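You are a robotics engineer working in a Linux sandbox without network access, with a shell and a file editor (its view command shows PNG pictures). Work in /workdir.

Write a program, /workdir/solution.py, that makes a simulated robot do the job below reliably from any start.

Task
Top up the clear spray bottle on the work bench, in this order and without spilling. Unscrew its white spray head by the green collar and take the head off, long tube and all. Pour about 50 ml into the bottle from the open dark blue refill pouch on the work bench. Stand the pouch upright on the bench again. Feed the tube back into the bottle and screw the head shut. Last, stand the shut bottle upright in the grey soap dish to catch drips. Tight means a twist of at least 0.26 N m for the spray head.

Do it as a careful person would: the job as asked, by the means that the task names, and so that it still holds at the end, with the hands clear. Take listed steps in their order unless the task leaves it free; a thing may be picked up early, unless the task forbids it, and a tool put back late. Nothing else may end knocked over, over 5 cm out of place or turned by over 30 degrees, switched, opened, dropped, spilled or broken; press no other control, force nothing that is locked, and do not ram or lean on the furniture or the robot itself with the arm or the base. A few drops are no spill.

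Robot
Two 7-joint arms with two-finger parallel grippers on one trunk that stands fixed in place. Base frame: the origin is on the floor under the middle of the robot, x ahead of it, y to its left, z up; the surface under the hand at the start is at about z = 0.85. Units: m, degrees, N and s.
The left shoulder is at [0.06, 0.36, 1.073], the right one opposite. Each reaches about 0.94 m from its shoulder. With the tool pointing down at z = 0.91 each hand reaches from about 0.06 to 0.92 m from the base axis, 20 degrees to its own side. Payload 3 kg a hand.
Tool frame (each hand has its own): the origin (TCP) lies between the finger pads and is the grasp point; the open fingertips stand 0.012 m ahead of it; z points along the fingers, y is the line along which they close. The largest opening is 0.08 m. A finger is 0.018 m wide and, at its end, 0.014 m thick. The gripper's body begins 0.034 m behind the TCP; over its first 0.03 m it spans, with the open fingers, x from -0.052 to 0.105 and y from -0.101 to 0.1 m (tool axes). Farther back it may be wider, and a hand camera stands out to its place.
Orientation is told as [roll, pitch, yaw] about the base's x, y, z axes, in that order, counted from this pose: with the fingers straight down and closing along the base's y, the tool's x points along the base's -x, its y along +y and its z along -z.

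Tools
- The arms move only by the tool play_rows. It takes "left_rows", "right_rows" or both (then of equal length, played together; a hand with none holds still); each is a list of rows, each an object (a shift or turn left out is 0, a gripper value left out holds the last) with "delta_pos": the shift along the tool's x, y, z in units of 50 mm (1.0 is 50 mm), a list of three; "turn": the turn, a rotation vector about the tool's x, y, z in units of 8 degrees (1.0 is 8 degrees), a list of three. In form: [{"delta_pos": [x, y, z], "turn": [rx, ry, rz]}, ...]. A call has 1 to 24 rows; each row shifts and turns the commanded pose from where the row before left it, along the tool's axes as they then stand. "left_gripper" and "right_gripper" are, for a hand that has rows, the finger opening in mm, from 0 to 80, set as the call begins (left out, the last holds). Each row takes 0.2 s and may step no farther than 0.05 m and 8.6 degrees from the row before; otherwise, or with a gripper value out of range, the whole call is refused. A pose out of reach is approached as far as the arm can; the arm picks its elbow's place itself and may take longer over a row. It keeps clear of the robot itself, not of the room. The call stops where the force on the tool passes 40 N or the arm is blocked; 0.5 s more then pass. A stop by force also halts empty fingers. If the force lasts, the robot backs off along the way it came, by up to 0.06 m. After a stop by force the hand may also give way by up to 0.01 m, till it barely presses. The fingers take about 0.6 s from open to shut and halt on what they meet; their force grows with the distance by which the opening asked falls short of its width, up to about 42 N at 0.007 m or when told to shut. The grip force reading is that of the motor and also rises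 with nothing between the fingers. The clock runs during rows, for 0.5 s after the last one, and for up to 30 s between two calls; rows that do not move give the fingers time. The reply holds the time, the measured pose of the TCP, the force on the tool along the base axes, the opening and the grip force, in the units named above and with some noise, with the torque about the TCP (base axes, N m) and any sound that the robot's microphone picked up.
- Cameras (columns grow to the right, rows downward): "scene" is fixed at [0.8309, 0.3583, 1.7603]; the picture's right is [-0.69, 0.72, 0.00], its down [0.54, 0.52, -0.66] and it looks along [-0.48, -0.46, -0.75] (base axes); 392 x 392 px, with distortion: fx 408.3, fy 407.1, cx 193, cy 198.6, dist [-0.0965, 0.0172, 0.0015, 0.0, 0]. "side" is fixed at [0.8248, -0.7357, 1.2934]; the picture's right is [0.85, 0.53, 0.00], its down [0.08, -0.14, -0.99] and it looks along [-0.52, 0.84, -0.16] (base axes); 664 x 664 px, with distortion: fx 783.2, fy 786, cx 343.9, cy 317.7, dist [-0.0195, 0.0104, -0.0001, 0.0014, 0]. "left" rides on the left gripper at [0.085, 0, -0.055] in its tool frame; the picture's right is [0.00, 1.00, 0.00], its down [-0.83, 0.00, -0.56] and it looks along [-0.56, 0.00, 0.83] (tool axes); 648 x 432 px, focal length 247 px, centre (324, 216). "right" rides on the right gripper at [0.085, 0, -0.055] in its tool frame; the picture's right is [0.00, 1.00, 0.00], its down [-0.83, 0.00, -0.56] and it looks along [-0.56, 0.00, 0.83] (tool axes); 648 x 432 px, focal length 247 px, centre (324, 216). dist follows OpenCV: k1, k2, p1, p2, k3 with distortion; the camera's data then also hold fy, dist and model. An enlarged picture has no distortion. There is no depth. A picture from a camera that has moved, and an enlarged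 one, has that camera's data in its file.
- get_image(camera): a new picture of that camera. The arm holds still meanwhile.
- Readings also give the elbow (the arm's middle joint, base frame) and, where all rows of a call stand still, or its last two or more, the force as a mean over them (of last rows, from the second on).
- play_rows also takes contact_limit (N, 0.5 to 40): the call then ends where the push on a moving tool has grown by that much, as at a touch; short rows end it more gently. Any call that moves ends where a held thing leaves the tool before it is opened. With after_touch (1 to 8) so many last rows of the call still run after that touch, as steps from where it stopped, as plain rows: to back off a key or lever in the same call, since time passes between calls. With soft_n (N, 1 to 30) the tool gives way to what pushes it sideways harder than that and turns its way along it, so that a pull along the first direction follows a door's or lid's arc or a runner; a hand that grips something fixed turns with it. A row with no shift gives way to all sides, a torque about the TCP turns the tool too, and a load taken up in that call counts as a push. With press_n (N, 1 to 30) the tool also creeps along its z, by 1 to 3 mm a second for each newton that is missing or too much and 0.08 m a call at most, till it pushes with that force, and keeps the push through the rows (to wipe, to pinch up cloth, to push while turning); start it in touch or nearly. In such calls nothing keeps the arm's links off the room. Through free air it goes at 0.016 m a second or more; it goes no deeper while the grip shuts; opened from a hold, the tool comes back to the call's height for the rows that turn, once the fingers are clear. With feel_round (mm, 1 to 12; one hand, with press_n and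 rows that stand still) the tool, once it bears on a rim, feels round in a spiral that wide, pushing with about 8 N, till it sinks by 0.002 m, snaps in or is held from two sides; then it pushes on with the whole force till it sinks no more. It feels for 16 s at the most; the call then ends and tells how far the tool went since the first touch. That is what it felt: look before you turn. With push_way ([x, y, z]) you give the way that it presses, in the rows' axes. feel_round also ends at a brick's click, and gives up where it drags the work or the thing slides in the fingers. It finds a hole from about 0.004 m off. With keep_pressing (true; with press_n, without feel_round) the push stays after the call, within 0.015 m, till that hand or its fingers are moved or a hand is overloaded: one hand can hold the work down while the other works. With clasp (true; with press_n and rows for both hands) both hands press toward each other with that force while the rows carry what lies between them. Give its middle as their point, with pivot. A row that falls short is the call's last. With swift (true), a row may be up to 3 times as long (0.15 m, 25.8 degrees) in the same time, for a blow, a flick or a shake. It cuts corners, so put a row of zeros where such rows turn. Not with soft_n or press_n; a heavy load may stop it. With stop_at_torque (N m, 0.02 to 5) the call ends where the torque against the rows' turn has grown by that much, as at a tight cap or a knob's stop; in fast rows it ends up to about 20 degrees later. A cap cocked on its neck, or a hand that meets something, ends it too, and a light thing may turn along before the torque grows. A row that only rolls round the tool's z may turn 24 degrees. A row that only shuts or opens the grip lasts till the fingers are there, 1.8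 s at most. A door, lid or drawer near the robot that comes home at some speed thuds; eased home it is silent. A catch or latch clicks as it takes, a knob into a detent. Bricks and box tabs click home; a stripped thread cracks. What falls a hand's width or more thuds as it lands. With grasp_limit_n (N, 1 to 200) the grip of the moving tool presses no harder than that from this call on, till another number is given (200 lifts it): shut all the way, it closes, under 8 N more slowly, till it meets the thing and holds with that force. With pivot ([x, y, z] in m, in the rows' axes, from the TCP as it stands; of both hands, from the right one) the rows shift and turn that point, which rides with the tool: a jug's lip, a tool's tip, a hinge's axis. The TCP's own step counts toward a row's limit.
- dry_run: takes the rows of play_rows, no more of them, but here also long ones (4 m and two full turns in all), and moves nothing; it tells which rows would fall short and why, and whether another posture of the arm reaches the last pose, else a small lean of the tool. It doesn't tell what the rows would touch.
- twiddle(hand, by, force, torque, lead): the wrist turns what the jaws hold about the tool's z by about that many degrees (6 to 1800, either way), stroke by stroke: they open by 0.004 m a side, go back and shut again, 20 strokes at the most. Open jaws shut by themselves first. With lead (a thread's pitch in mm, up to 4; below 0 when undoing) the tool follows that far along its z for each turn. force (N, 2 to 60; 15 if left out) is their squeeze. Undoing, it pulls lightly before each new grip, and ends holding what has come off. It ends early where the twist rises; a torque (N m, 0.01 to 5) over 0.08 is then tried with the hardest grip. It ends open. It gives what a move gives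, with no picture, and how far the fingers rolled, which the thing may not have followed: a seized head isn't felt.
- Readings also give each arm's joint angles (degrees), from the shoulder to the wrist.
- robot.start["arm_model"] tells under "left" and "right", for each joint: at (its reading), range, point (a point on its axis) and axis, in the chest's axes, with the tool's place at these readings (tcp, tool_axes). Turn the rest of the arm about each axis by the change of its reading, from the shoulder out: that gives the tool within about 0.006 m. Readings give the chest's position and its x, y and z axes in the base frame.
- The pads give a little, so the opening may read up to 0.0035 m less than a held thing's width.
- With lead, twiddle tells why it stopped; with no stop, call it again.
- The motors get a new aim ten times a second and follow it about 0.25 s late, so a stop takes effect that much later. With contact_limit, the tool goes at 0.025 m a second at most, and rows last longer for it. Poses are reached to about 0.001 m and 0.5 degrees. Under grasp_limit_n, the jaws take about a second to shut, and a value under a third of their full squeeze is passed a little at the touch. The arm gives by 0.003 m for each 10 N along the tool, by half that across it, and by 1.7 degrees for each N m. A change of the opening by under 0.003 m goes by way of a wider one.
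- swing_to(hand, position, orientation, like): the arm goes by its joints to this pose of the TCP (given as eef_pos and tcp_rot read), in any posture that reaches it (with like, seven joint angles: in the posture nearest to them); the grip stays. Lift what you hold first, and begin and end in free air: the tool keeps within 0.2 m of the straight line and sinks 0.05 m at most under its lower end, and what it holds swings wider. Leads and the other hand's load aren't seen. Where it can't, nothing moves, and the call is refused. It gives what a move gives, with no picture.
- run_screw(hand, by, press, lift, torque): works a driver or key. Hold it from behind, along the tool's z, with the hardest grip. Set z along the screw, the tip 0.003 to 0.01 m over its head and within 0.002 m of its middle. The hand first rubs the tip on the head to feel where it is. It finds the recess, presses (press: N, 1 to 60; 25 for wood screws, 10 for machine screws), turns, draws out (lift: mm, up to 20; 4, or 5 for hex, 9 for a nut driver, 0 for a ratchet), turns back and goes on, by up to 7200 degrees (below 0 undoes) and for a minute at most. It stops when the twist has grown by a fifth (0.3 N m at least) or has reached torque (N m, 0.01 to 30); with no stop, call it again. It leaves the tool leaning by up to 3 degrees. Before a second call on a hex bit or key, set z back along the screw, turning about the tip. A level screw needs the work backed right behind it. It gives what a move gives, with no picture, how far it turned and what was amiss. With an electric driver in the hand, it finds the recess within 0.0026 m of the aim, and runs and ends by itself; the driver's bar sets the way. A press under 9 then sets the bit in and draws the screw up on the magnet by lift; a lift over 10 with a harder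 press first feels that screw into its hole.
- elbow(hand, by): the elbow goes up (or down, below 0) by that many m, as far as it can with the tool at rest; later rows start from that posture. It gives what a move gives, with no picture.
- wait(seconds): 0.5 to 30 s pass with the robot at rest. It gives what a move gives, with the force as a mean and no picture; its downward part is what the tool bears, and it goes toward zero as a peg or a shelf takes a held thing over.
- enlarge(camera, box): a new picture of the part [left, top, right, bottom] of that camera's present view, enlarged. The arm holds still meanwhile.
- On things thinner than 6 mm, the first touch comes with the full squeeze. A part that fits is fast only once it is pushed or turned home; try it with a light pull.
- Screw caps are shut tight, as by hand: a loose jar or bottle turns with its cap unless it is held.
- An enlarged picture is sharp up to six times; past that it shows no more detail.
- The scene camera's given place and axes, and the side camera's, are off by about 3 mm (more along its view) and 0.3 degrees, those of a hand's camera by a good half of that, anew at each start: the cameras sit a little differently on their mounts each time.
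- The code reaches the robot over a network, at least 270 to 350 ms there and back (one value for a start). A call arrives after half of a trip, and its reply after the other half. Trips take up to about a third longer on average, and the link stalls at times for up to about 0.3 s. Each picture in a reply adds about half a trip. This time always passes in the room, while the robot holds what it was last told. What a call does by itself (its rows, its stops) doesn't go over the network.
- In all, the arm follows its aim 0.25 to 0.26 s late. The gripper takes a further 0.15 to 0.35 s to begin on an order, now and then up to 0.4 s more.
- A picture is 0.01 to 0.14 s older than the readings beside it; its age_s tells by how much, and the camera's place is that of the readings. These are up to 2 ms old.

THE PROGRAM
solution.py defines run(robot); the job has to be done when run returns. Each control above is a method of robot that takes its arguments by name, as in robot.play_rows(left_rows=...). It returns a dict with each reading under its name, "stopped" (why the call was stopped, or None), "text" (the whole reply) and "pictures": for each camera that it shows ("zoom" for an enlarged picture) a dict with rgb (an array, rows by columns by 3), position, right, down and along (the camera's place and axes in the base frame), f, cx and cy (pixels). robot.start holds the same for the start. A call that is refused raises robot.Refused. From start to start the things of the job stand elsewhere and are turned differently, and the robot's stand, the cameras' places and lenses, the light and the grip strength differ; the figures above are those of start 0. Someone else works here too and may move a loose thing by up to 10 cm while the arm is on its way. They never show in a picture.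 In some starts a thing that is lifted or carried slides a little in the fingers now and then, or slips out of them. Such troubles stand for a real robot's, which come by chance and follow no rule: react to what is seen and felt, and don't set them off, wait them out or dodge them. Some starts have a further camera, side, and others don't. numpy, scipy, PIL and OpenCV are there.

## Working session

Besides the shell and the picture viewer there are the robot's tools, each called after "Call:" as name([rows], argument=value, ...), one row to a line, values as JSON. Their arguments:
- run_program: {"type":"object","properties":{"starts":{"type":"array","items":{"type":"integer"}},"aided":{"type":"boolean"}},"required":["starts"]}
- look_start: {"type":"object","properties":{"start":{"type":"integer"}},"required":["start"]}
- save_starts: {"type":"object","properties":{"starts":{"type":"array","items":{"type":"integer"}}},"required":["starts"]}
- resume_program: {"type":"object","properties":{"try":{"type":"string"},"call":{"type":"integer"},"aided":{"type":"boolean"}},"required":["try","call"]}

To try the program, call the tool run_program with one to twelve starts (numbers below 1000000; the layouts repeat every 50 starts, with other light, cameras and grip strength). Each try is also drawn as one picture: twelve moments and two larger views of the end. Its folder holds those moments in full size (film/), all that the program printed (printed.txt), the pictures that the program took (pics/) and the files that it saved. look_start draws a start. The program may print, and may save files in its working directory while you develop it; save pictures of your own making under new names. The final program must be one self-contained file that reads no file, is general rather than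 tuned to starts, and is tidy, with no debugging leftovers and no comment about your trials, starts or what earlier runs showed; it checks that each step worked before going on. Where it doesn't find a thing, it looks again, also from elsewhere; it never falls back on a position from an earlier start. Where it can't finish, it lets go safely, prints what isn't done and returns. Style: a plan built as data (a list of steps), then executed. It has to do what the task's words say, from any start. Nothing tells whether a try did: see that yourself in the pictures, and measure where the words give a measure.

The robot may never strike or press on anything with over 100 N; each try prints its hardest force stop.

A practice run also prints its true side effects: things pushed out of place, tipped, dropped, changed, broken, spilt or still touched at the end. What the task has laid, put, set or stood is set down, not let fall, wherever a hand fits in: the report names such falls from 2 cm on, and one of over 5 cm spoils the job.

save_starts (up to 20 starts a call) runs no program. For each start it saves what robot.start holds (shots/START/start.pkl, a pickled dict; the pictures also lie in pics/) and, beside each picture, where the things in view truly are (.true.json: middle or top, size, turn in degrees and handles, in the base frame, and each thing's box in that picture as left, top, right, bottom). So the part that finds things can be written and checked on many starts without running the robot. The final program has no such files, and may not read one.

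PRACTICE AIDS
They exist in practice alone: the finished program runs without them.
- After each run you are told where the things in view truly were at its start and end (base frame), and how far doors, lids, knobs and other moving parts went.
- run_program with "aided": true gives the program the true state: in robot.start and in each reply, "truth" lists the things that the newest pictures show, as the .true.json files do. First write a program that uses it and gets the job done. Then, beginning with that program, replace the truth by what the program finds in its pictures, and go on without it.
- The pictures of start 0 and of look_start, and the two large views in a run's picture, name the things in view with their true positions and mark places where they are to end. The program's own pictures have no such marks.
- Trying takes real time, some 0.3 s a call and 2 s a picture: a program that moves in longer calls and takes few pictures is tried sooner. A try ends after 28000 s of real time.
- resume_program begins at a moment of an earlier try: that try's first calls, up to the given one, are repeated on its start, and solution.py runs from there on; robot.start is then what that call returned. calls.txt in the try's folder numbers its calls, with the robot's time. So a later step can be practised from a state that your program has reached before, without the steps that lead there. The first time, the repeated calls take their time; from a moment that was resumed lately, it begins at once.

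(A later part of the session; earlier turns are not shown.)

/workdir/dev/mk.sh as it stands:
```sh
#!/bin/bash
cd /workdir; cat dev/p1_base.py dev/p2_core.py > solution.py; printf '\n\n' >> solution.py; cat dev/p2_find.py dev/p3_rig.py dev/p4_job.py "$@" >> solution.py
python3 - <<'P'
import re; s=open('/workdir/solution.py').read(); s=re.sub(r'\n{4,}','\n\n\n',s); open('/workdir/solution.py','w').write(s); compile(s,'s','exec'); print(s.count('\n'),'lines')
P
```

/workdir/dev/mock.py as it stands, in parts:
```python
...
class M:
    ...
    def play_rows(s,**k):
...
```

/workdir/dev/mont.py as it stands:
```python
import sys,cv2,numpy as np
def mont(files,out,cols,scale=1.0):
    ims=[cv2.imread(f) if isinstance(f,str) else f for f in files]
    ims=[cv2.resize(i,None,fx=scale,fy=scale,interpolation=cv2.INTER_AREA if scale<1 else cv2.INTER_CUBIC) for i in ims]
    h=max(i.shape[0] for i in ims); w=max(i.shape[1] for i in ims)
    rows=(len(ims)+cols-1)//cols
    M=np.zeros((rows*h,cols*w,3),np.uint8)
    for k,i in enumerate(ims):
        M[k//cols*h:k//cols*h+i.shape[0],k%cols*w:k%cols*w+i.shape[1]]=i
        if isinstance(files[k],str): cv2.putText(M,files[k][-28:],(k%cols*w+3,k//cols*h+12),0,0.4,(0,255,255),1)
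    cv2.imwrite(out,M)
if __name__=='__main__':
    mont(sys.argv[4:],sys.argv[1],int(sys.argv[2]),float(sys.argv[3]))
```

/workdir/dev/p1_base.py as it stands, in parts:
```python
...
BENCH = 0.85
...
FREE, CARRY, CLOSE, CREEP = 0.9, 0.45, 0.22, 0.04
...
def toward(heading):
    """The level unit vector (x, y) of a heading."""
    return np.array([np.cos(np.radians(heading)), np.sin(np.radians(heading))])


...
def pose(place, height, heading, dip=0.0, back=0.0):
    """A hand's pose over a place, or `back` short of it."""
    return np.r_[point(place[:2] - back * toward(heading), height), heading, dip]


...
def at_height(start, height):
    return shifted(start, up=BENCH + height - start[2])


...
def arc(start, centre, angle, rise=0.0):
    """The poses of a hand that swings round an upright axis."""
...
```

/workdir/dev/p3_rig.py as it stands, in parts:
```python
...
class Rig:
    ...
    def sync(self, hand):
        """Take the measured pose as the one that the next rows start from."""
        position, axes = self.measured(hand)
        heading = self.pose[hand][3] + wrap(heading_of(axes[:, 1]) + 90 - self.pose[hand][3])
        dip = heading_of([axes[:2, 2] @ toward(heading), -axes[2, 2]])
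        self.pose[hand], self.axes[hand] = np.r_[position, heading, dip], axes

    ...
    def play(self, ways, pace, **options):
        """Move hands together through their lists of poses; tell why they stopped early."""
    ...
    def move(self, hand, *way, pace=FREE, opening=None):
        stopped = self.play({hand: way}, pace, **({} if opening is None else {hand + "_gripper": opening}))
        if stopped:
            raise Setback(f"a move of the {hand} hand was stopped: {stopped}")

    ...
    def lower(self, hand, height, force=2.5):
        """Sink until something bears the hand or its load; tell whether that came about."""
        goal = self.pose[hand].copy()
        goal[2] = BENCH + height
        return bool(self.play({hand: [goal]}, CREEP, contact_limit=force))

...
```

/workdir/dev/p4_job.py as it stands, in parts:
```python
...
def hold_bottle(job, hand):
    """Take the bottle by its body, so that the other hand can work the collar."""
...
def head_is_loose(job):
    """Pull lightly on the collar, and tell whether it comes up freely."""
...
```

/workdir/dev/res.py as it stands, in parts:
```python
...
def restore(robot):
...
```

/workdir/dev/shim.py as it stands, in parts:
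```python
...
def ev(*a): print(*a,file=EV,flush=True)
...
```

```bash
cd /workdir/dev; cat data.py ed.py ev.py pm.sh slides.py t_find.py mock.py; ls ../runs | tail -20; ls ../runs/016_start0 | head -40; cat ../runs/016_start*/printed.txt; cat ../tmp/e1.py
```

```text
import sys,glob,json,pickle,time,os
sys.path.insert(0,'/workdir/dev')
from mont import mont
exec(''.join(open(f'/workdir/dev/{p}.py').read() for p in('p1_base','p2_core','p2_find')))
np.set_printoptions(suppress=True,precision=1,linewidth=180)
def loadpic(f):
    c={k:(np.array(v) if isinstance(v,list) else v) for k,v in json.load(open(f[:-4]+'.json')).items()}
    c['rgb']=cv2.imread(f)[...,::-1].copy(); return c
def files(run): return sorted([f for f in glob.glob(run+'/pics/*.png') if '/000_' not in f],key=lambda f:int(os.path.basename(f).split('_')[0]))
def cases(name,pat='*'):
    for run in sorted(glob.glob('/workdir/runs/'+pat)):
        if not os.path.exists(run+'/log.pkl'): continue
        F=files(run)
        for l in pickle.load(open(run+'/log.pkl','rb')):
            if l['name']==name and max(l['pics'])<len(F):
                yield os.path.basename(run).replace('_start','/')+':'+str(l['pics'][0]),[View(loadpic(F[k]),*c) for k,c in zip(l['pics'],l['cams'])],l['args'],l['truth'],l
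def starts(rng=range(40)):
    for s in rng:
        d=pickle.load(open(f'/workdir/shots/{s}/start.pkl','rb')); T={}
        for f in glob.glob(f'/workdir/shots/{s}/pics/*.true.json'):
            for t in json.load(open(f))['things']: T[t['name']]=t
        V=[Camera(d['pictures'][h],np.array(d[h+'_eef_pos']),Rotation.from_euler('xyz',d[h+'_tcp_rot'],degrees=True).as_matrix()*[-1,1,-1]).view(d['pictures'][h]) for h in HANDS]
        yield f's{s}',V,(),T,None
def xyy(T,n): return np.r_[T[n]['centre'][:2],T[n]['yaw']]
def bgr(v): return np.uint8(np.clip(v.rgb[...,::-1]*115,0,255)).copy()
def draw(v,shapes,im=None,col=(0,0,255),hull=True):
    im=bgr(v) if im is None else im
    for s in shapes:
        p=np.int32(v.project(s)*16); cv2.polylines(im,[cv2.convexHull(p) if hull else p],hull,col,1,cv2.LINE_AA,4)
    return im
def crop(v,im,P,half,size=300):
    u=v.project(P); r=half*v.focal/((P-v.position)@v.axes[2]); k=size/2/r
    return cv2.warpAffine(im,np.array([[k,0,size/2-k*u[0]],[0,k,size/2-k*u[1]]]),(size,size),flags=cv2.INTER_CUBIC)
def label(im,t): cv2.putText(im,t,(3,12),0,0.4,(0,255,255),1); return im
def sub(f,a,b,n=1):
    s=open(f).read(); assert s.count(a)>=1,('missing',a[:60]); assert n==0 or s.count(a)==n,('count',s.count(a),a[:60]); open(f,'w').write(s.replace(a,b))
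def span(f,a,z,b):
    """replace from the start of a up to (not incl.) z"""
    s=open(f).read(); i=s.index(a); j=s.index(z,i+1) if z else len(s); open(f,'w').write(s[:i]+b+s[j:])
import sys,re,glob
# ev.py run from to [fields]  : compact events. fields: F force, T torque, q joints, b,h,p,d truths
run=glob.glob('/workdir/runs/'+sys.argv[1].replace('/','_start'))[0]; a,b=int(sys.argv[2]),int(sys.argv[3]); fl=sys.argv[4] if len(sys.argv)>4 else 'F'
n=0
for l in open(run+'/events.txt'):
    w=l.split()
    if w and w[0].isdigit(): n=int(w[0])
    if not a<=n<=b: continue
    for k,p in dict(F=r' F\[.*?\]',T=r' T\[.*?\]',q=r' q\[.*?\]',b=r' ottle\[.*?\] y\S+ t\S+',h=r'  head\[.*?\] y\S+ t\S+',p=r' pouch\[.*?\] y\S+ t\S+',d=r'  dish\[.*?\] y\S+ t\S+',g=r' g-?\d+\.\d+').items():
        if k not in fl: l=re.sub(p,'',l)
    l=re.sub(r'; the commanded pose is now the measured one|\{\} |_gripper|stopped in |\'','',l).replace(', ',','); l=re.sub(r'(?<![0-9])0\.','.',l)
    print(re.sub(' +',' ',l.strip())[:260])
#!/bin/bash
# pm.sh run cols scale k1 k2 ... : montage of the k-th pictures (0-based) of a run
r=$(ls -d /workdir/runs/$1*); c=$2; s=$3; shift 3
F=($(ls $r/pics/*.png | grep -v '/000_' | sort -V)); L=()
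for k in "$@"; do L+=(${F[$k]}); done
python3 /workdir/dev/mont.py /workdir/tmp/m.png $c $s "${L[@]}"
import sys,re,glob,numpy as np
# relative motion of held things, and moves of loose things
for run in sorted(glob.glob('/workdir/runs/'+sys.argv[1])):
    print(run[-11:],end=': '); prev={}; last={}; W={}
    for l in open(run+'/events.txt'):
        T={k:(np.array(eval(p)),float(y),float(t)) for k,p,y,t in re.findall(r'(ottle|head|pouch|dish)(\[.*?\]) y(\S+) t(\S+)',l)}
        if not T: continue
        n=l.split()[0]; near=set()
        for h,p,w,g in re.findall(r'([LR]) (\[.*?\]) F.*? w(\S+) g(\S+)',l):
            p=np.array(eval(p)); w=float(w); k='pouch' if 0.0005<w<0.02 else 'head' if 0.028<w<0.04 else 'ottle'
            held=float(g)>10
            if held or W.get(h): near|={k,W.get(h)}|({'head','ottle'} if {k,W.get(h)}&{'head','ottle'} else set())
            W[h]=k if held else None
            if held and k in T:
                d=np.linalg.norm(T[k][0]-p)
                if h in prev and abs(d-prev[h])>0.0025: print(f'{n}{h}:{k} slid {1000*(d-prev[h]):.0f} t{T[k][2]:.0f}',end='; ')
                prev[h]=d
            else: prev.pop(h,None)
        for k in T:
            if k in last and k not in near and np.linalg.norm(T[k][0]-last[k][0])>0.006: print(f'{n}:{k} MOVED {np.round(1000*(T[k][0]-last[k][0]))} {T[k][1]-last[k][1]:.0f}deg',end='; ')
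            last[k]=T[k]
    print()
exec(open('/workdir/dev/data.py').read())
kind,pat=sys.argv[1:3]; quiet=len(sys.argv)>3
M,N={'head':(HEAD,'spray head'),'pouch':(POUCH,'open refill pouch'),'dish':(DISH,'soap dish'),'neck':(NECK,'spray bottle'),'bottle':(BOTTLE,'spray bottle')}[kind]
out=[];E=[];t0=time.time()
for n,V,a,T,l in (starts() if pat=='starts' else cases({'bottle':'dish'}.get(kind,kind),pat)):
    if N not in T: continue
    tr=xyy(T,N); near=np.r_[a[0],0][:4] if len(a) and a[0] is not None else None
    lift=T[N]['foot_top_z'][1]-1.137 if kind=='head' else 0
    if near is not None and len(a[0])<4: near[3]=lift
    ok=locate(M,V,near) is not None; r,s=locate.last
    e=np.r_[(r[:2]-tr[:2])*1000,0 if kind=='neck' else wrap(r[2]-tr[2],180 if kind in('dish','bottle') else 360),(r[3]-lift)*1000]; E.append(np.r_[e,s*100])
    bad=(not ok) or norm(e[:2])>{'head':3,'pouch':4,'dish':5,'neck':2,'bottle':5}[kind] or abs(e[2])>8
    if bad or not quiet: print(n,e,round(s,2),'' if ok else 'NONE',end=' | ')
    v=max(V,key=lambda v:M.match(v,r,0.002))
    h,half={'head':(0.25,0.07),'pouch':(0.16,0.14),'dish':(0.01,0.12),'neck':(0.22,0.05),'bottle':(0.1,0.12)}[kind]
    out.append((-int(bad),s,label(crop(v,draw(v,[placed(p,r) for f,p,w in M.parts+M.marks[:1]]),point(r,h),half,250),n+' %.2f'%s)))
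E=np.array(E); print('\nn',len(E),'time',round((time.time()-t0)/len(E),2),'median',np.median(E,0),'mad',1.48*np.median(abs(E-np.median(E,0)),0),'min score',E[:,4].min())
mont([o[2] for o in sorted(out,key=lambda o:o[:2])[:18]],f'/workdir/tmp/{kind}.png',6)
exec(open('/workdir/dev/data.py').read())
exec(open('/workdir/dev/p3_rig.py').read()+open('/workdir/dev/p4_job.py').read())
import random,warnings,traceback; warnings.simplefilter('ignore')
n,V,a,T,l=[c for c in cases('dish','015_start5')][0]
B,P,D=[np.r_[xyy(T,k),0] for k in('spray bottle','open refill pouch','soap dish')]
RM=Room(V,[B,P,D]); Room=lambda *a:RM
d=pickle.load(open('/workdir/shots/5/start.pkl','rb'))
FAIL=0
class M:
    class Refused(Exception): pass
    def __init__(s):
        s.start=d; s.st=dict(d); s.p={h:np.array(d[h+'_eef_pos']) for h in HANDS}; s.R={h:np.diag([-1.,1,-1]) for h in HANDS}; s.lv=0.02; s.n=0; s.t=0
    def rep(s,stop=None):
        s.n+=1
        for h in HANDS:
            s.st[h+'_eef_pos']=s.p[h].tolist(); s.st[h+'_tcp_rot']=Rotation.from_matrix(s.R[h]*[-1,1,-1]).as_euler('xyz',degrees=True)
            s.st[h+'_mean force']=[0,0,-9 if J.bottle is not None and J.bottle[3]<0.004 else 0]; s.st[h+'_torque']=[0,0,0.5 if J.bottle is not None and J.bottle[3]<=0 else 0]
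        return dict(s.st,stopped=stop,text='every row is in reach',pictures={'left':0,'right':0,'zoom':0})
    def play_rows(s,**k):
        json.dumps(k)
        for h in HANDS:
            rows=k.get(h+'_rows',[]); assert len(rows)<=24
            for r in rows:
                dp=np.array(r.get('delta_pos',[0,0,0]))*.05; tu=np.array(r.get('turn',[0,0,0]))*8; assert norm(dp)<=.05 and norm(tu)<=8.6,(dp,tu)
                s.p[h]=s.p[h]+s.R[h]@dp; s.R[h]=s.R[h]@Rotation.from_rotvec(tu,degrees=True).as_matrix()
            if h+'_gripper' in k: s.st[h+'_width']=k[h+'_gripper']/1000 or np.mean(J.holds[h].widths)
            if J.holds[h] and random.random()<FAIL/20: s.st[h+'_width']=0
        s.t+=.2*max(len(k.get(h+'_rows',[])) for h in HANDS)+.9
        return s.rep('touch' if k.get('contact_limit')==2.5 or random.random()<FAIL/20 else None)
    def wait(s,**k): return s.rep()
    dry_run=get_image=enlarge=wait
Camera.view=lambda s,p:None
def locate(m,v,near=None,w=0):
    if random.random()<FAIL: return None
    return np.array(near,float) if near is not None else {'spray head':B,'pouch':P if J.pouch is None else J.pouch,'soap dish':D}[m.name].copy()
find_seat=lambda v,t,a,n:n
def liquid_level(v,b): R.lv+=.002; return R.lv
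_J=Job
def Job(r):
    global J; J=_J(r); return J
for seed in range(int(sys.argv[1]) if len(sys.argv)>1 else 1):
    random.seed(seed); FAIL=0.04 if seed else 0; R=M(); run(R); print('--',seed,R.n,round(R.t))
004_start0
005_start34
006_start34
007_start34
008_start34
009_start34
010_start34
011_start30
012_start34
013_start34
014_start1
015_start16
015_start18
015_start37
015_start5
016_start0
016_start12
016_start5
016_start7
017_start7
calls.txt
events.txt
film
film.png
job_0.pkl
job_141.pkl
job_147.pkl
job_161.pkl
job_166.pkl
job_173.pkl
job_195.pkl
job_208.pkl
job_213.pkl
job_220.pkl
job_27.pkl
job_28.pkl
job_44.pkl
job_45.pkl
job_58.pkl
job_74.pkl
job_8.pkl
job_9.pkl
log.pkl
pics
printed.txt
solution.py
survey 0 make_room 8 park_pouch 9 Setback: a move of the right hand was stopped: stopped in row 17 (right hand): the held thing left the tool; the commanded pose is now the measured one.
make_room 27 park_pouch 28 Setback: the right hand does not hold the pouch.
make_room 44 park_pouch 45 centre_bottle 58 unscrew 74 take_head_off 141 park_pouch 147 sight_neck 161 take_pouch 166 pour 173 Setback: the bottle's neck is not seen where it was expected.
Setback: the pouch is not seen where it was expected.
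park_pouch 195 sight_neck 208 take_pouch 213 pour 220 Setback: the bottle's neck is not seen where it was expected.
Setback: the pouch is not seen where it was expected.
Not done: pour from the pouch into the bottle; stand the pouch on the bench again; feed the tube back into the bottle; screw the spray head shut; stand the bottle in the soap dish; take the hands away
survey 0 make_room 8 park_pouch 9 centre_bottle 24 Setback: the collar is not seen where it was expected.
make_room 46 park_pouch 47 centre_bottle 47 unscrew 51 take_head_off 118 park_pouch 124 sight_neck 138 take_pouch 143 pour 150 stand_pouch 210 feed_tube 218 seat_collar 226 screw_shut 232 into_dish 345 clear_hands 374 Done: poured about 50 ml.
survey 0 make_room 8 park_pouch 24 centre_bottle 38 unscrew 53 take_head_off 120 park_pouch 126 sight_neck 126 take_pouch 130 pour 137 stand_pouch 197 feed_tube 205 seat_collar 213 screw_shut 219 into_dish 302 clear_hands 336 Done: poured about 48 ml.
survey 0 make_room 8 park_pouch 9 centre_bottle 23 unscrew 38 take_head_off 105 park_pouch 111 sight_neck 111 take_pouch 115 pour 122 stand_pouch 188 feed_tube 196 seat_collar 204 Setback: the collar does not sit on the neck.
feed_tube 241 seat_collar 249 screw_shut 255 into_dish 344 clear_hands 373 Done: poured about 56 ml.
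def run(robot):
    job=restore(robot); rig=job.rig; ang=rig.pose['left'][3:]; c=np.array([.4497,.0521]); rng=np.random.default_rng(0)
    def trial(tag,r,**k):
        a=rng.uniform(0,360); b=np.array(TR['spray bottle']['centre'][:2])
        rig.move('left',at_height(rig.pose['left'],.258),pose(b+r*toward(a),.258,*ang),pace=2*CREEP)
        z0=TR['spray bottle']['centre'][2]
        rig.lower('left',.225); z1=rig.pose['left'][2]; t=rig.state['time']
        rig.state=SPY.play_rows(left_rows=[{}]*3,push_way=[-1,0,0],**k); rig.sync('left')
        print(tag,r,k,'bz',z0,'z',round(z1,4),round(rig.pose['left'][2],4),'dt',round(rig.state['time']-t,1),np.round(1000*(TR['spray bottle']['centre'][:2]-b)),TR['spray bottle']['tilt'],TR['spray head']['tilt'],(rig.state['stopped'] or '')[:150])
        ev(rig.state['text'][:400])
    for r in (.002,.002): trial('free',r,press_n=3,feel_round=4)
    rig.move('left',at_height(rig.pose['left'],.258),pace=2*CREEP)
    hold_bottle(job,'right')
    for p in (3,6):
        for r in (.0015,.002,.003): trial('held',r,press_n=p,feel_round=5)
```

View /workdir/start0/pics/000_side.png

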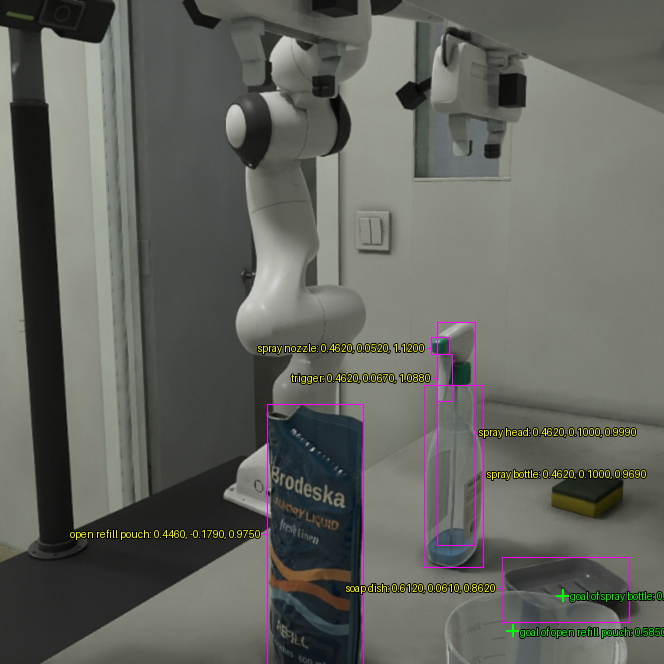

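```bash
cd /workdir; dev/mk.sh; cat shots/0/pics/000_side.true.json | head -c 2500; echo; python3 dev/ev.py 016/7 320 375 FTb
```

```text
1248 lines
{"time_s": 0.0, "things": [{"name": "spray bottle", "centre": [0.462, 0.1, 0.969], "size": [0.095, 0.053, 0.238], "yaw": -90.0, "tilt": 0, "foot_top_z": [0.85, 1.088], "box": [424, 385, 483, 567]}, {"name": "open refill pouch", "centre": [0.446, -0.179, 0.975], "size": [0.126, 0.056, 0.251], "yaw": 166.0, "tilt": 0, "foot_top_z": [0.85, 1.101], "box": [267, 404, 363, 667]}, {"name": "bench top", "top": [0.585, -0.02, 0.85], "size": [1.54, 0.69], "yaw": -90.0}, {"name": "soap dish", "centre": [0.612, 0.061, 0.862], "size": [0.125, 0.09, 0.024], "yaw": 53.0, "tilt": 0, "foot_top_z": [0.85, 0.874], "box": [502, 557, 629, 622]}, {"name": "spray head", "centre": [0.462, 0.1, 0.999], "size": [0.081, 0.034, 0.275], "yaw": -90.0, "tilt": 0, "foot_top_z": [0.862, 1.137], "box": [437, 322, 475, 545]}, {"name": "spray nozzle", "centre": [0.462, 0.052, 1.12], "handles": [[0.462, 0.051, 1.12]], "moves": "turns", "axis": [0.0, -1.0, 0.0], "pivot": [0.462, 0.059, 1.12], "now": 90.0, "shut_open": [0.0, 90.0], "box": [431, 337, 449, 354]}, {"name": "trigger", "centre": [0.462, 0.067, 1.088], "handles": [[0.462, 0.06, 1.072]], "moves": "turns", "axis": [1.0, 0.0, 0.0], "pivot": [0.462, 0.07, 1.112], "now": -0.0, "shut_open": [0.0, 19.0], "box": [437, 354, 452, 401]}, {"name": "junior shampoo bottle", "centre": [0.87, 0.17, 1.439], "size": [0.076, 0.044, 0.195], "yaw": -80.0, "tilt": 0, "foot_top_z": [1.342, 1.537]}, {"name": "shower gel bottle", "centre": [0.87, 0.06, 1.43], "size": [0.068, 0.042, 0.175], "yaw": -98.0, "tilt": 0, "foot_top_z": [1.342, 1.517]}]}
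320 wait L F[-.27,.09,-.24] T[-.02,-.02,.29] R F[.49,.11,.11] T[.0,.04,-.27]
321 wait L F[-.76,-.37,-.04] T[.0,-.01,.08] R F[.59,.02,.27] T[.03,-.04,-.14]
322 707.6 L [.4503,.0445,1.0786] F[-.9,-.6,1.6] T[.02,.0,.27] w.0322 R [.4475,.0287,.9605] F[1.7,1.3,-.3] T[.04,.06,-.3] w.05 | ottle[.45,.046,.969] y-98.0 t0
323 wait L F[-1.47,-.59,.73] T[.0,.07,.3] R F[2.21,.54,.18] T[.0,.04,-.34]
324 wait L F[-1.73,-.61,.37] T[.02,.06,.34] R F[2.03,.3,.13] T[-.05,.13,-.38]
325 711.6 L [.4507,.0447,1.0789] F[-2.3,1.5,.3] T[.05,.16,.37] w.0322 R [.4475,.0293,.9608] F[1.6,-1.5,1.2] T[.08,.07,-.35] w.05 | ottle[.45,.047,.969] y-98.0 t1
326 wait L F[-1.91,1.48,-.14] T[.04,.11,.31] R F[2.01,-1.35,2.4] T[.12,.08,-.36]
327 wait L F[-2.17,1.21,.04] T[.09,.2,.35] R F[1.9,-1.26,2.24] T[.11,.09,-.43]
328 715.5 L [.4502,.0449,1.0786] F[-2.9,-1.1,-.1] T[-.01,.14,.36] w.0322 R [.4473,.0293,.9606] F[2.4,1.4,.1] T[-.05,.1,-.4] w.05 | ottle[.45,.047,.969] y-97.0 t1
329 wait L F[-2.11,-1.08,-.22] T[-.08,.16,.37] R F[2.03,.83,.46] T[-.02,.14,-.39]
330 wait L F[-2.04,-.18,.15] T[.05,.22,.29] R F[2.35,.34,.67] T[-.04,.02,-.32]
331 719.5 L [.4502,.0447,1.0787] F[-.4,.3,.6] T[.05,.03,.34] w.0322 R [.4477,.0291,.9608] F[1.0,.0,1.3] T[.04,.05,-.38] w.05 | ottle[.45,.047,.969] y-97.0 t0
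332 wait L F[-.9,.11,.0] T[-.02,.07,.41] R F[1.12,-.02,2.24] T[.02,.04,-.41]
333 wait L F[-1.31,.28,.14] T[.05,.06,.32] R F[.84,.14,2.26] T[.07,.1,-.34]
334 723.5 L [.4496,.0447,1.0782] F[-2.2,1.1,-.5] T[.06,.22,.47] w.0322 R [.4475,.0291,.9606] F[2.4,-1.2,.1] T[.01,-.05,-.48] w.05 | ottle[.449,.047,.969] y-96.0 t0
335 wait L F[-2.25,.83,.06] T[.02,.28,.43] R F[2.28,-1.13,-.06] T[.03,-.05,-.5]
336 wait L F[-2.03,.84,-.15] T[.05,.23,.36] R F[2.22,-.86,.15] T[.07,.05,-.39]
337 727.5 L [.4497,.0445,1.0789] F[-2.7,.6,.2] T[.08,.19,.45] w.0322 R [.4482,.0288,.9609] F[4.2,-.1,.2] T[.03,.22,-.51] w.05 | ottle[.45,.047,.97] y-95.0 t0
338 wait L F[-3.41,.71,-.08] T[.04,.15,.4] R F[3.46,-.45,-.17] T[.01,.23,-.48]
339 wait L F[-3.44,.76,.27] T[.03,.24,.49] R F[3.23,-.71,.0] T[.01,.17,-.54]
340 731.7 {left: 48,grasp_limit_n: 200} L [.4501,.0446,1.0788] F[.0,-1.1,-.5] T[.02,-.03,.02] w.048 | ottle[.449,.047,.969] y-94.0 t1
341 733.7 L [.4815,.1187,1.0779] F[-.2,1.3,-.2] T[-.01,-.02,-.01] w.048 | ottle[.449,.047,.969] y-94.0 t1
342 735.3 R [.4489,.0287,.9607] F[.5,-.6,-.1] T[.0,.02,.0] w.05 | ottle[.449,.047,.969] y-90.0 t1
343 736.9 {right: 80,grasp_limit_n: 200} R [.449,.0287,.9607] F[-.5,.1,.8] T[.01,.0,-.01] w.0799 | ottle[.447,.047,.969] y-89.0 t0
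344 739.7 R [.452,-.033,1.079] F[-.4,-.2,.0] T[.03,-.02,-.01] w.0799 | ottle[.447,.047,.969] y-89.0 t0
== into_dish
345 745.1 {right: 80} R [.3793,-.1401,1.4195] F[-.4,.1,-.8] T[.01,-.01,.01] w.0799 | ottle[.447,.047,.969] y-89.0 t0
SEE dish [68] [.6219,.2195,96.2959,.0] .36 err [-1.1,2.5] -1
347 dry every row is in reach
348 dry every row is in reach
349 dry every row is in reach
350 dry every row is in reach
351 dry every row is in reach
352 dry every row is in reach
353 dry every row is in reach
354 dry every row is in reach
355 dry every row is in reach
356 dry every row is in reach
357 dry every row is in reach
358 dry every row is in reach
359 dry every row is in reach
360 dry every row is in reach
361 752.2 L [.4244,.1228,1.0788] F[.0,.2,.6] T[.02,.01,-.04] w.048 | ottle[.447,.047,.969] y-89.0 t0
SEE collar [69] [.4473,.0479,267.7747,.0] .47 err [.3,.9] 9
363 755.5 {left: 48} L [.4475,.048,1.0789] F[-1.3,.6,.1] T[.02,.02,-.01] w.048 | ottle[.447,.047,.969] y-89.0 t0
364 757.6 {left: 0,grasp_limit_n: 200} L [.4476,.0479,1.0791] F[.2,-.5,.5] T[-.01,.01,.0] w.032 | ottle[.447,.047,.969] y-89.0 t0
365 759.6 L [.4475,.0477,1.119] F[.0,-.4,-.6] T[-.02,-.02,.0] w.032 | ottle[.447,.047,1.009] y-89.0 t0
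366 763.0 L [.6215,.2202,1.1203] F[.3,-.3,-1.0] T[.0,-.01,.03] w.032 | ottle[.621,.22,1.01] y-79.0 t0
367 764.4 {right: 80} R [.3792,-.1402,1.4199] F[.0,.6,.0] T[-.01,.0,.03] w.0799 | ottle[.621,.22,1.01] y-79.0 t0
SEE dish [70] [.6224,.2173,97.6779,.0] .51 err [-.6,.3] 1
369 768.6 {contact_limit: 2.5} L [.6223,.2196,1.0966] F[-.3,.4,-1.6] T[-.04,-.03,-.01] w.032 | ottle[.622,.219,.987] y-79.0 t0
370 770.8 {contact_limit: 2.5} L [.6225,.2197,1.0887] F[.1,-.2,.4] T[.03,.01,.0] w.032 STOP row 7 (left hand): the force on the tool changed by as much as was asked; the commanded pose now lies on the rows line,as far along as the tool got | ottle[.622,.219,.9
371 772.2 {left: 48,grasp_limit_n: 200} L [.6224,.2196,1.0887] F[.0,-.6,.2] T[-.01,.0,-.01] w.0481 | ottle[.622,.219,.978] y-79.0 t0
372 774.2 L [.5818,.2888,1.0898] F[.4,-.3,1.2] T[.02,.0,-.01] w.0481 | ottle[.622,.219,.978] y-79.0 t0
SEE collar [71] [.622,.2191,277.5,.009] .44 err [-.0,.1] 8
== clear_hands
374 778.4 {left: 80} L [.493,.3265,1.3186] F[1.1,.9,-.2] T[-.03,.01,-.01] w.0797 | ottle[.622,.219,.978] y-79.0 t0
375 782.0 {left: 80} L [.3615,.3812,1.4201] F[.0,-.5,-1.0] T[.04,.04,.0] w.0797 | ottle[.622,.219,.978] y-79.0 t0
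```

```bash
cd /workdir; cat > tmp/e1.py <<'E'
def run(robot):
    job=restore(robot); rig=job.rig; ang=np.r_[-85,rig.pose['left'][4]]; rng=np.random.default_rng(1)
    def unseat():
        rig.play({'left':arc(rig.pose['left'],job.bottle,-40,0.0002)},CARRY)
        s=rig.play({'left':arc(rig.pose['left'],job.bottle,70,0.0015)},CARRY,stop_at_torque=0.2)
        job.turner='left'; ok=head_is_loose(job); print(' loose',ok,(s or '')[:30]); return ok
    def trial(r,**k):
        a=rng.uniform(0,360); b=np.array(TR['spray bottle']['centre'][:2])
        rig.move('left',at_height(rig.pose['left'],.258),pose(b+r*toward(a),.258,*ang),pace=3*CREEP)
        rig.lower('left',.225); p1=rig.pose['left'][:3].copy(); t=rig.state['time']
        if p1[2]<BENCH+.24: print(r,'direct',end=''); return unseat()
        rig.state=SPY.play_rows(left_rows=[{}]*3,push_way=[-1,0,0],**k); rig.sync('left')
        print(r,round(a),k,'z',round(p1[2],4),'d',np.round(1000*(rig.pose['left'][:3]-p1),1),'dt',round(rig.state['time']-t,1),np.round(1000*(TR['spray bottle']['centre'][:2]-b)),TR['spray bottle']['tilt'],TR['spray head']['tilt'],rig.state['left_wrist_force'],(rig.state['stopped'] or '')[28:70],end='')
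        ev(rig.state['text'][:400])
        if rig.pose['left'][2]<BENCH+.24: return unseat()
        print(); return True
    hold_bottle(job,'right')
    for w,p in ((3,4),(4,8),(2,8)):
        for r in (.001,.0015,.002):
            if not trial(r,press_n=p,feel_round=w): return
E
python3 dev/res.py 016/7 204 tmp/e1.py; grep -n "feel\|felt" runs/017_start7/events.txt | cut -c1-420 | head -6
```

```text
1340 lines
seat_collar
4:210 462.3 {'push_way': [-1, 0, 0], 'press_n': 3, 'feel_round': 4} L [0.448, 0.0513, 1.0997] F[0.6, -0.6, 2.4] T[-0.01, -0.06, -0.01] w0.0324 g52.0 q[17, -22, 16, 157, 151, 52, 26]  {'the left tool went since the first touch': [0.0002, 0.0008, 0.0]} | ottle[0.45, 0.052, 0.969] y-89.0 t0  head[0.449, 0.051, 1.019] y-16.0 t0 pouch[0.399, -0.388, 0.975] y77.0 t0  dish[0.623, 0.217, 0.862] y97.0 t0
19:213 473.9 {'push_way': [-1, 0, 0], 'press_n': 3, 'feel_round': 4} L [0.4491, 0.0525, 1.0838] F[-0.6, 0.1, 0.0] T[0.02, 0.03, 0.01] w0.0324 g52.2 q[17, -20, 15, 158, 150, 54, 24] STOP stopped in row 3 (left hand): it sank and bears again, or is held from two sides; the commanded pose is now the measured one {'the left tool went since the first touch': [-0.0011, -0.0019, -0.0158]} | ottle[0.449, 0.052, 0.969] y-89.0
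39:221 506.9 {'push_way': [-1, 0, 0], 'press_n': 3, 'feel_round': 5} L [0.4502, 0.0477, 1.1062] F[-1.2, 3.0, 0.6] T[0.37, 0.16, -0.01] w0.0324 g51.7 q[18, -22, 14, 156, 144, 53, 29]  {'the left tool went since the first touch': [0.0002, -0.0035, -0.0003]} | ottle[0.45, 0.049, 0.992] y-89.0 t1  head[0.451, 0.048, 1.026] y-20.0 t1 pouch[0.399, -0.388, 0.975] y77.0 t0  dish[0.623, 0.217, 0.862] y97.0 t0
54:224 528.6 {'push_way': [-1, 0, 0], 'press_n': 3, 'feel_round': 5} L [0.4511, 0.0529, 1.1062] F[-2.0, -2.7, 1.3] T[-0.41, 0.24, 0.02] w0.0324 g52.0 q[18, -22, 14, 157, 148, 54, 27]  {'the left tool went since the first touch': [-0.0008, 0.0039, 0.0001]} | ottle[0.451, 0.051, 0.992] y-89.0 t1  head[0.452, 0.051, 1.026] y-17.0 t1 pouch[0.399, -0.388, 0.975] y77.0 t0  dish[0.623, 0.217, 0.862] y97.0 t0
69:227 549.3 {'push_way': [-1, 0, 0], 'press_n': 3, 'feel_round': 5} L [0.4541, 0.0478, 1.106] F[-4.5, 1.1, 2.3] T[0.07, 0.49, -0.04] w0.0324 g52.3 q[18, -21, 13, 156, 143, 53, 29]  {'the left tool went since the first touch': [0.001, -0.0011, 0.0001]} | ottle[0.453, 0.048, 0.991] y-90.0 t1  head[0.454, 0.048, 1.026] y-20.0 t1 pouch[0.399, -0.388, 0.975] y77.0 t0  dish[0.623, 0.217, 0.862] y97.0 t0
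84:230 570.8 {'push_way': [-1, 0, 0], 'press_n': 6, 'feel_round': 5} L [0.4536, 0.0453, 1.1054] F[-1.9, 3.0, 6.0] T[0.34, 0.37, 0.05] w0.0324 g52.1 q[19, -21, 14, 156, 146, 53, 27]  {'the left tool went since the first touch': [-0.0003, -0.0013, -0.0005]} | ottle[0.453, 0.047, 0.991] y-90.0 t1  head[0.454, 0.046, 1.025] y-18.0 t1 pouch[0.399, -0.388, 0.975] y77.0 t0  dish[0.623, 0.217, 0.862] y97.0 t0
```

Call:
resume_program(try="016_start7", call=204, aided=true)

```text
start 7: the program ran to its end; ended at 690 s after 67 calls; force stops 0; side effects: spray bench is still touched; spray bench/cap is still touched; picture: runs/018_start7/film.png
truly, at the start (base frame, m): spray bottle middle [0.48, 0.153, 0.969], turned -90.0 degrees; open refill pouch middle [0.689, 0.02, 0.975], turned 163.0 degrees; bench top top [0.635, -0.02, 0.85], turned -90.0 degrees; soap dish middle [0.623, 0.217, 0.862], turned 97.0 degrees; spray nozzle middle [0.48, 0.105, 1.12], turned to 90.0 degrees (shut 0.0, open 90.0); spray head middle [0.48, 0.152, 0.999], turned -90.0 degrees; trigger middle [0.48, 0.119, 1.088], turned to -0.0 degrees (shut 0.0, open 19.0); soda crystals tub middle [0.92, 0.33, 1.405], turned -89.0 degrees; fabric softener middle [0.92, 0.5, 1.473], turned -98.0 degrees; lid middle [0.92, 0.33, 1.466], turned -89.0 degrees
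truly, at the end (base frame, m): spray bottle middle [0.45, 0.052, 0.969], turned -90.0 degrees; open refill pouch middle [0.399, -0.388, 0.975], turned 77.0 degrees; bench top top [0.635, -0.02, 0.85], turned -90.0 degrees; soap dish middle [0.623, 0.217, 0.862], turned 97.0 degrees; spray head middle [0.451, 0.053, 1.01], turned -15.0 degrees; trigger middle [0.483, 0.044, 1.099], turned to -0.0 degrees (shut 0.0, open 19.0); spray nozzle middle [0.497, 0.04, 1.131], turned to 90.0 degrees (shut 0.0, open 90.0); measuring jug middle [0.69, -0.217, 0.922], turned -120.0 degrees; scouring sponge middle [0.61, 0.35, 0.865]; vial cap middle [0.82, 0.103, 0.904], turned -90.0 degrees; oil vial middle [0.82, 0.103, 0.879], turned -90.0 degrees; plastic tumbler middle [0.87, -0.077, 0.896], turned -90.0 degrees
truly, parts that move: spray nozzle turns from 0 (shut) to 90 (open) degrees: 90 at the start, 90 to 90 on the way, 90 at the end; trigger turns from 0 (shut) to 19 (open) degrees: -0 at the start, -0 to -0 on the way, -0 at the end
0.001 184 {'press_n': 4, 'feel_round': 3} z 1.0995 d [  0.8  -0.3 -15.8] dt 5.2 [-1. -1.] 0 0 [0.7, -0.7, 0.1] : it sank and bears again, or is held from loose True 
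0.0015 342 {'press_n': 4, 'feel_round': 3} z 1.0998 d [ -0.4   2.4 -15.9] dt 8.1 [0. 1.] 0 0 [-1.4, 0.2, 1.6] : it sank and bears again, or is held from loose True 
0.002 52 {'press_n': 4, 'feel_round': 3} z 1.0999 d [ -2.   -1.3 -16. ] dt 8.1 [0. 0.] 0 0 [-0.1, 0.3, -0.2] : it sank and bears again, or is held from loose True 
0.001 direct loose True 
0.0015 direct loose True 
0.002 152 {'press_n': 8, 'feel_round': 4} z 1.0996 d [  3.4   0.8 -15.7] dt 7.8 [1. 0.] 0 0 [-0.8, -0.3, 0.9] : it sank and bears again, or is held from loose True 
0.001 298 {'press_n': 8, 'feel_round': 2} z 1.1001 d [ 0.  -1.3 -0.4] dt 17.4 [-1.  0.] 0 0 [-0.1, 2.9, 8.4] 
0.0015 147 {'press_n': 8, 'feel_round': 2} z 1.0995 d [1.6 0.4 0.1] dt 17.4 [1. 0.] 1 0 [-2.6, 0.7, 5.7] 
0.002 198 {'press_n': 8, 'feel_round': 2} z 1.0999 d [  1.5   0.7 -16.2] dt 5.2 [0. 0.] 0 0 [-0.3, 0.4, 0.7] : it sank and bears again, or is held from loose True
```

```bash
cd /workdir; python3 dev/slides.py '016*'; python3 dev/ev.py 016/0 166 232 p | grep -v "^[0-9]* dry" | cut -c1-200
```

```text
/016_start0: 15R:pouch slid 24 t0; 17R:ottle slid 381 t0; 34R:ottle slid 405 t0; 173R:pouch slid 14 t0; 
016_start12: 33L:head slid 20 t5; 37:ottle MOVED [ 1.  9. -2.] 0deg; 37:head MOVED [ 2. 12. -2.] 0deg; 
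/016_start5: 
/016_start7: 
167 368.1 R [.386,-.4658,1.2494] w.0339 | pouch[.388,-.384,.975] y80.0 t0
SEE pouch [31] [.3865,-.3824,76.3259,.0] .38 err [-1.5,1.6] -4
169 372.1 R [.3567,-.5014,1.0817] w.0339 | pouch[.388,-.384,.975] y80.0 t0
SEE pouch [32] [.3901,-.3814,80.2162,.0] .56 err [2.1,2.6] 0
SEE pouch [31,32] [.3896,-.3825,80.3341,.0] .54 err [1.6,1.5] 0
171 376.3 {right: 34} R [.3836,-.4251,1.0817] w.0339 | pouch[.388,-.384,.975] y80.0 t0
172 377.9 {right: 0,grasp_limit_n: 200} R [.3838,-.4249,1.0816] w.002 | pouch[.391,-.384,.976] y80.0 t0
173 380.0 R [.3831,-.4259,1.1162] w.002 | pouch[.39,-.387,.995] y80.0 t0
== pour
SEE level 33 65.3
175 385.3 R [.3979,-.2362,1.1355] w.002 | pouch[.402,-.212,1.01] y80.0 t7
176 390.1 R [.4152,-.1009,1.1718] w.002 | pouch[.412,-.121,1.046] y80.0 t27
177 395.0 R [.4305,-.0087,1.209] w.002 | pouch[.416,-.093,1.113] y80.0 t60
SEE seat [34,35] [-11.1,-1.7,-.7] .74
SEE neck [34] [.4395,.0552,379.8516,.0] .33 err [-1.5,.2] 112
180 398.7 R [.4393,.0238,1.1988] w.002 | pouch[.424,-.065,1.108] y80.0 t63
SEE seat [36,37] [-10.6,-1.9,-.8] .76
SEE neck [36] [.4392,.0725,379.8516,.0] .21 err [-1.8,17.5] 112
183 405.6 R [.4209,-.0758,1.1868] w.002 | pouch[.418,-.093,1.06] y80.0 t26
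184 410.9 R [.4018,-.2107,1.1384] w.002 | pouch[.409,-.166,1.019] y80.0 t3
185 416.1 R [.3819,-.4232,1.1179] w.002 | pouch[.392,-.362,1.006] y80.0 t11
186 419.7 {contact_limit: 2.5} R [.3806,-.4263,1.0956] w.002 STOP row 14 (right hand): the force on the tool changed by as much as was asked; the commanded pose now lies on the rows line,as far along 
187 421.3 {right: 34,grasp_limit_n: 200} R [.3806,-.4263,1.0956] w.0337 | pouch[.394,-.345,.975] y80.0 t0
188 423.4 R [.3671,-.5027,1.0807] w.0337 | pouch[.394,-.345,.975] y80.0 t0
SEE pouch [38] [.3949,-.3397,80.157,.0] .43 err [.9,5.3] 0
190 429.1 L [.3941,.3152,1.325] w.0324 | pouch[.394,-.345,.975] y80.0 t0
191 432.3 L [.4021,.3138,1.1277] w.0324 | pouch[.394,-.345,.975] y80.0 t0
192 438.0 {right: 80} R [.3598,-.3585,1.4198] w.0794 | pouch[.394,-.345,.975] y80.0 t0
194 440.7 {right: 80} R [.3577,-.1386,1.4183] w.0794 | pouch[.394,-.345,.975] y80.0 t0
SEE bottle [39,40] [.4405,.0535,276.5257,.0] .29 err [-.5,-1.5] 9
SEE pouch [39,40] [.3928,-.3463,80.5312,.0] .48 err [-1.2,-1.3] 1
SEE dish [39,40] [.6095,.0549,52.9209,.0] .71 err [-2.5,-6.1] 0
== park_pouch
197 447.8 R [.3937,-.3468,1.1597] w.0794 | pouch[.394,-.345,.975] y80.0 t0
SEE pouch [41] [.397,-.3454,84.9815,.0] .55 err [3.0,-.4] 5
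199 451.3 {right: 34} R [.3984,-.3441,1.085] w.0335 | pouch[.394,-.345,.975] y80.0 t0
200 452.9 {right: 0,grasp_limit_n: 200} R [.3983,-.3441,1.0849] w.002 | pouch[.398,-.345,.976] y85.0 t0
201 454.7 R [.398,-.3448,1.114] w.002 | pouch[.398,-.346,1.005] y85.0 t0
202 456.4 R [.3897,-.3873,1.1155] w.002 | pouch[.39,-.388,1.006] y85.0 t0
203 458.0 R [.391,-.3871,1.1153] w.002 | pouch[.391,-.387,1.006] y80.0 t0
204 461.6 {contact_limit: 2.5} R [.3913,-.387,1.0927] w.002 | pouch[.391,-.387,.983] y80.0 t0
205 463.7 {contact_limit: 2.5} R [.3915,-.3868,1.085] w.002 STOP row 6 (right hand): the force on the tool changed by as much as was asked; the commanded pose now lies on the rows line,as far along as
206 465.3 {right: 34,grasp_limit_n: 200} R [.3909,-.3862,1.085] w.0338 | pouch[.391,-.386,.975] y80.0 t0
207 467.3 R [.3903,-.3869,1.1649] w.0338 | pouch[.391,-.386,.975] y80.0 t0
SEE pouch [42] [.3936,-.3874,84.5648,.0] .57 err [2.6,-1.4] 5
== sight_neck
209 471.8 R [.4423,-.1736,1.2144] w.0338 | pouch[.391,-.386,.975] y80.0 t0
210 475.4 R [.4786,-.0135,1.1129] w.0338 | pouch[.391,-.386,.975] y80.0 t0
212 478.8 R [.3978,-.0147,1.1106] w.0338 | pouch[.391,-.386,.975] y80.0 t0
SEE neck [43,44] [.4427,.055,379.8516,.0] .22 err [1.7,.0] 112
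== take_pouch
214 484.4 R [.3843,-.467,1.2474] w.0338 | pouch[.391,-.386,.975] y80.0 t0
SEE pouch [45] [.3906,-.3845,80.1555,.0] .44 err [-.4,1.5] 0
216 489.2 R [.3678,-.5064,1.0827] w.0338 | pouch[.391,-.386,.975] y80.0 t0
SEE pouch [46] [.392,-.384,80.1623,.0] .46 err [1.0,2.0] 0
SEE pouch [45,46] [.391,-.3843,79.6137,.0] .44 err [-.0,1.7] 0
218 493.4 {right: 34} R [.3843,-.426,1.0831] w.0338 | pouch[.391,-.386,.975] y80.0 t0
219 495.2 {right: 0,grasp_limit_n: 200} R [.3843,-.4261,1.0831] w.0019 | pouch[.392,-.386,.976] y79.0 t0
220 497.3 R [.384,-.4271,1.1183] w.0019 | pouch[.392,-.388,1.01] y79.0 t0
== pour
SEE level 47 65.0
222 502.6 R [.3999,-.2359,1.1349] w.0019 | pouch[.404,-.209,1.023] y80.0 t7
223 507.4 R [.4159,-.0997,1.1733] w.0019 | pouch[.414,-.113,1.059] y80.0 t27
224 512.2 R [.4313,-.0088,1.2086] w.0019 | pouch[.418,-.081,1.12] y80.0 t60
SEE seat [48,49] [-1.9,1.1,.6] .78
SEE neck [48] [.4397,.055,379.8516,.0] .31 err [-1.3,-.0] 112
227 516.6 R [.4374,.0237,1.1989] w.0019 | pouch[.422,-.065,1.127] y80.0 t72
SEE seat [50,51] [-7.2,-.4,-2.5] .78
SEE neck [50] [.4397,.055,379.8516,.0] .39 err [-1.3,-.0] 112
230 522.0 R [.4388,.0324,1.2003] w.0019 | pouch[.423,-.055,1.127] y80.0 t71
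231 525.6 R [.4385,.0247,1.1973] w.0019 | pouch[.424,-.057,1.118] y80.0 t67
232 wait L R
```

```bash
cd /workdir; python3 dev/ev.py 016/0 232 300 p | grep -v "^[0-9]* dry\|wait" | cut -c1-140; python3 dev/ev.py 016/0 12 18 pF | cut -c1-200;  python3 dev/ev.py 016/0 31 35 pF | cut -c1-200; dev/pm.sh 016_start0 3 0.6 34 35 36 37 48 49 52 53 54
```

```text
SEE level 52 64.3
SEE seat [53,54] [-7.2,-.3,-3.1] .8
SEE neck [53] [.4398,.0546,379.8516,.0] .37 err [-1.2,-.4] 112
237 535.6 R [.4391,.0292,1.1985] w.0019 | pouch[.424,-.055,1.121] y80.0 t68
SEE level 55 64.6
SEE seat [56,57] [-6.8,-.5,-2.9] .78
SEE neck [56] [.4398,.055,379.8516,.0] .34 err [-1.2,.0] 112
243 545.8 R [.4404,.0314,1.1983] w.0019 | pouch[.425,-.056,1.124] y80.0 t71
SEE level 58 64.6
SEE seat [59,60] [-7.0,-.5,-2.4] .71
SEE neck [59] [.4398,.0546,379.8516,.0] .39 err [-1.2,-.4] 112
249 555.8 R [.4411,.0358,1.1987] w.0019 | pouch[.426,-.053,1.127] y80.0 t72
SEE level 61 64.3
SEE seat [62,63] [-6.7,-.5,-2.1] .67
SEE neck [62] [.4398,.0545,379.8516,.0] .4 err [-1.2,-.5] 112
255 565.6 R [.4403,.0385,1.2012] w.0019 | pouch[.424,-.053,1.133] y79.0 t74
SEE level 64 64.6
SEE seat [65,66] [-6.7,-.5,-2.0] .68
SEE neck [65] [.4398,.0548,379.8516,.0] .37 err [-1.2,-.2] 112
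261 575.5 R [.4417,.0411,1.2009] w.0019 | pouch[.426,-.052,1.136] y80.0 t76
SEE level 67 65.0
SEE seat [68,69] [-6.6,-.3,-1.7] .64
SEE neck [68] [.4394,.0807,379.8516,.0] .15 err [-1.6,25.7] 112
267 586.2 R [.4234,-.0576,1.1958] w.0019 | pouch[.418,-.086,1.084] y80.0 t35
268 591.8 R [.4051,-.1912,1.1375] w.0019 | pouch[.412,-.153,1.029] y80.0 t1
269 597.4 R [.3835,-.4276,1.1168] w.0019 | pouch[.393,-.374,1.016] y80.0 t8
270 601.3 {contact_limit: 2.5} R [.3837,-.4284,1.0916] w.0019 | pouch[.393,-.375,.99] y80.0 t8
271 603.5 {contact_limit: 2.5} R [.3835,-.4272,1.083] w.0019 STOP row 7 (right hand): the force on the tool changed by as much as was asked;
272 605.1 {right: 34,grasp_limit_n: 200} R [.3835,-.4273,1.083] w.0339 | pouch[.396,-.358,.975] y80.0 t0
273 607.1 R [.3678,-.5052,1.0745] w.0339 | pouch[.396,-.358,.975] y80.0 t0
SEE pouch [70] [.397,-.3557,79.9301,.0] .4 err [1.0,2.3] 0
275 612.9 L [.3991,.3121,1.3247] w.0324 | pouch[.396,-.358,.975] y80.0 t0
276 615.9 L [.4034,.3141,1.1281] w.0324 | pouch[.396,-.358,.975] y80.0 t0
277 620.3 L [.4027,.3149,1.1285] w.0324 | pouch[.396,-.358,.975] y80.0 t0
278 624.8 L [.4022,.3156,.9485] w.0324 | pouch[.396,-.358,.975] y80.0 t0
279 630.4 {contact_limit: 2.5} L [.4027,.3155,.907] w.0324 | pouch[.396,-.358,.975] y80.0 t0
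280 632.9 {contact_limit: 2.5} L [.4032,.3144,.8972] w.0324 STOP row 8 (left hand): the force on the tool changed by as much as was asked; t
281 634.5 {left: 48,grasp_limit_n: 200} L [.4033,.3143,.8972] w.0484 | pouch[.396,-.358,.975] y80.0 t0
282 636.5 L [.4031,.3169,.9782] w.0484 | pouch[.396,-.358,.975] y80.0 t0
283 640.0 {left: 80} L [.3639,.3797,1.422] w.0797 | pouch[.396,-.358,.975] y80.0 t0
284 645.4 {right: 80} R [.3608,-.3599,1.4204] w.0798 | pouch[.396,-.358,.975] y80.0 t0
13 27.1 {right: 34} R [.4458,-.1788,1.0843] F[.1,.1,.4] w.0336 | pouch[.446,-.179,.975] y166.0 t0
14 28.9 {right: 0,grasp_limit_n: 200} R [.4457,-.1788,1.0844] F[-.7,-.1,-.5] w.0016 | pouch[.446,-.179,.976] y164.0 t0
15 30.8 R [.4448,-.181,1.1138] F[.4,-.4,-2.0] w.0013 | pouch[.443,-.181,.981] y164.0 t0
16 34.0 R [.3986,-.3899,1.1158] F[.0,.3,-1.8] w.0013 | pouch[.398,-.39,.983] y165.0 t0
17 38.0 R [.3994,-.3891,1.1148] F[.5,-.4,-.3] w.0002 STOP row 17 (right hand): the held thing left the tool | pouch[.4,-.39,.975] y115.0 t0
18 39.7 {right: 34,grasp_limit_n: 200} R [.3993,-.3892,1.1147] F[-.5,-.7,1.1] w.0338 | pouch[.4,-.39,.975] y115.0 t0
32 68.9 {right: 34} R [.3983,-.3911,1.0854] F[-.2,-.6,-.1] w.0343 | pouch[.4,-.39,.975] y115.0 t0
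33 70.5 {right: 0,grasp_limit_n: 200} R [.3983,-.391,1.0854] F[.2,.0,-1.0] w.0017 | pouch[.398,-.391,.975] y114.0 t0
34 72.3 R [.3986,-.3903,1.1155] F[.7,-.2,.3] w.0 | pouch[.398,-.39,.975] y114.0 t0
35 74.2 {right: 34,grasp_limit_n: 200} R [.3986,-.3903,1.1153] F[-.6,-.2,.7] w.0341 | pouch[.398,-.39,.975] y114.0 t0
```

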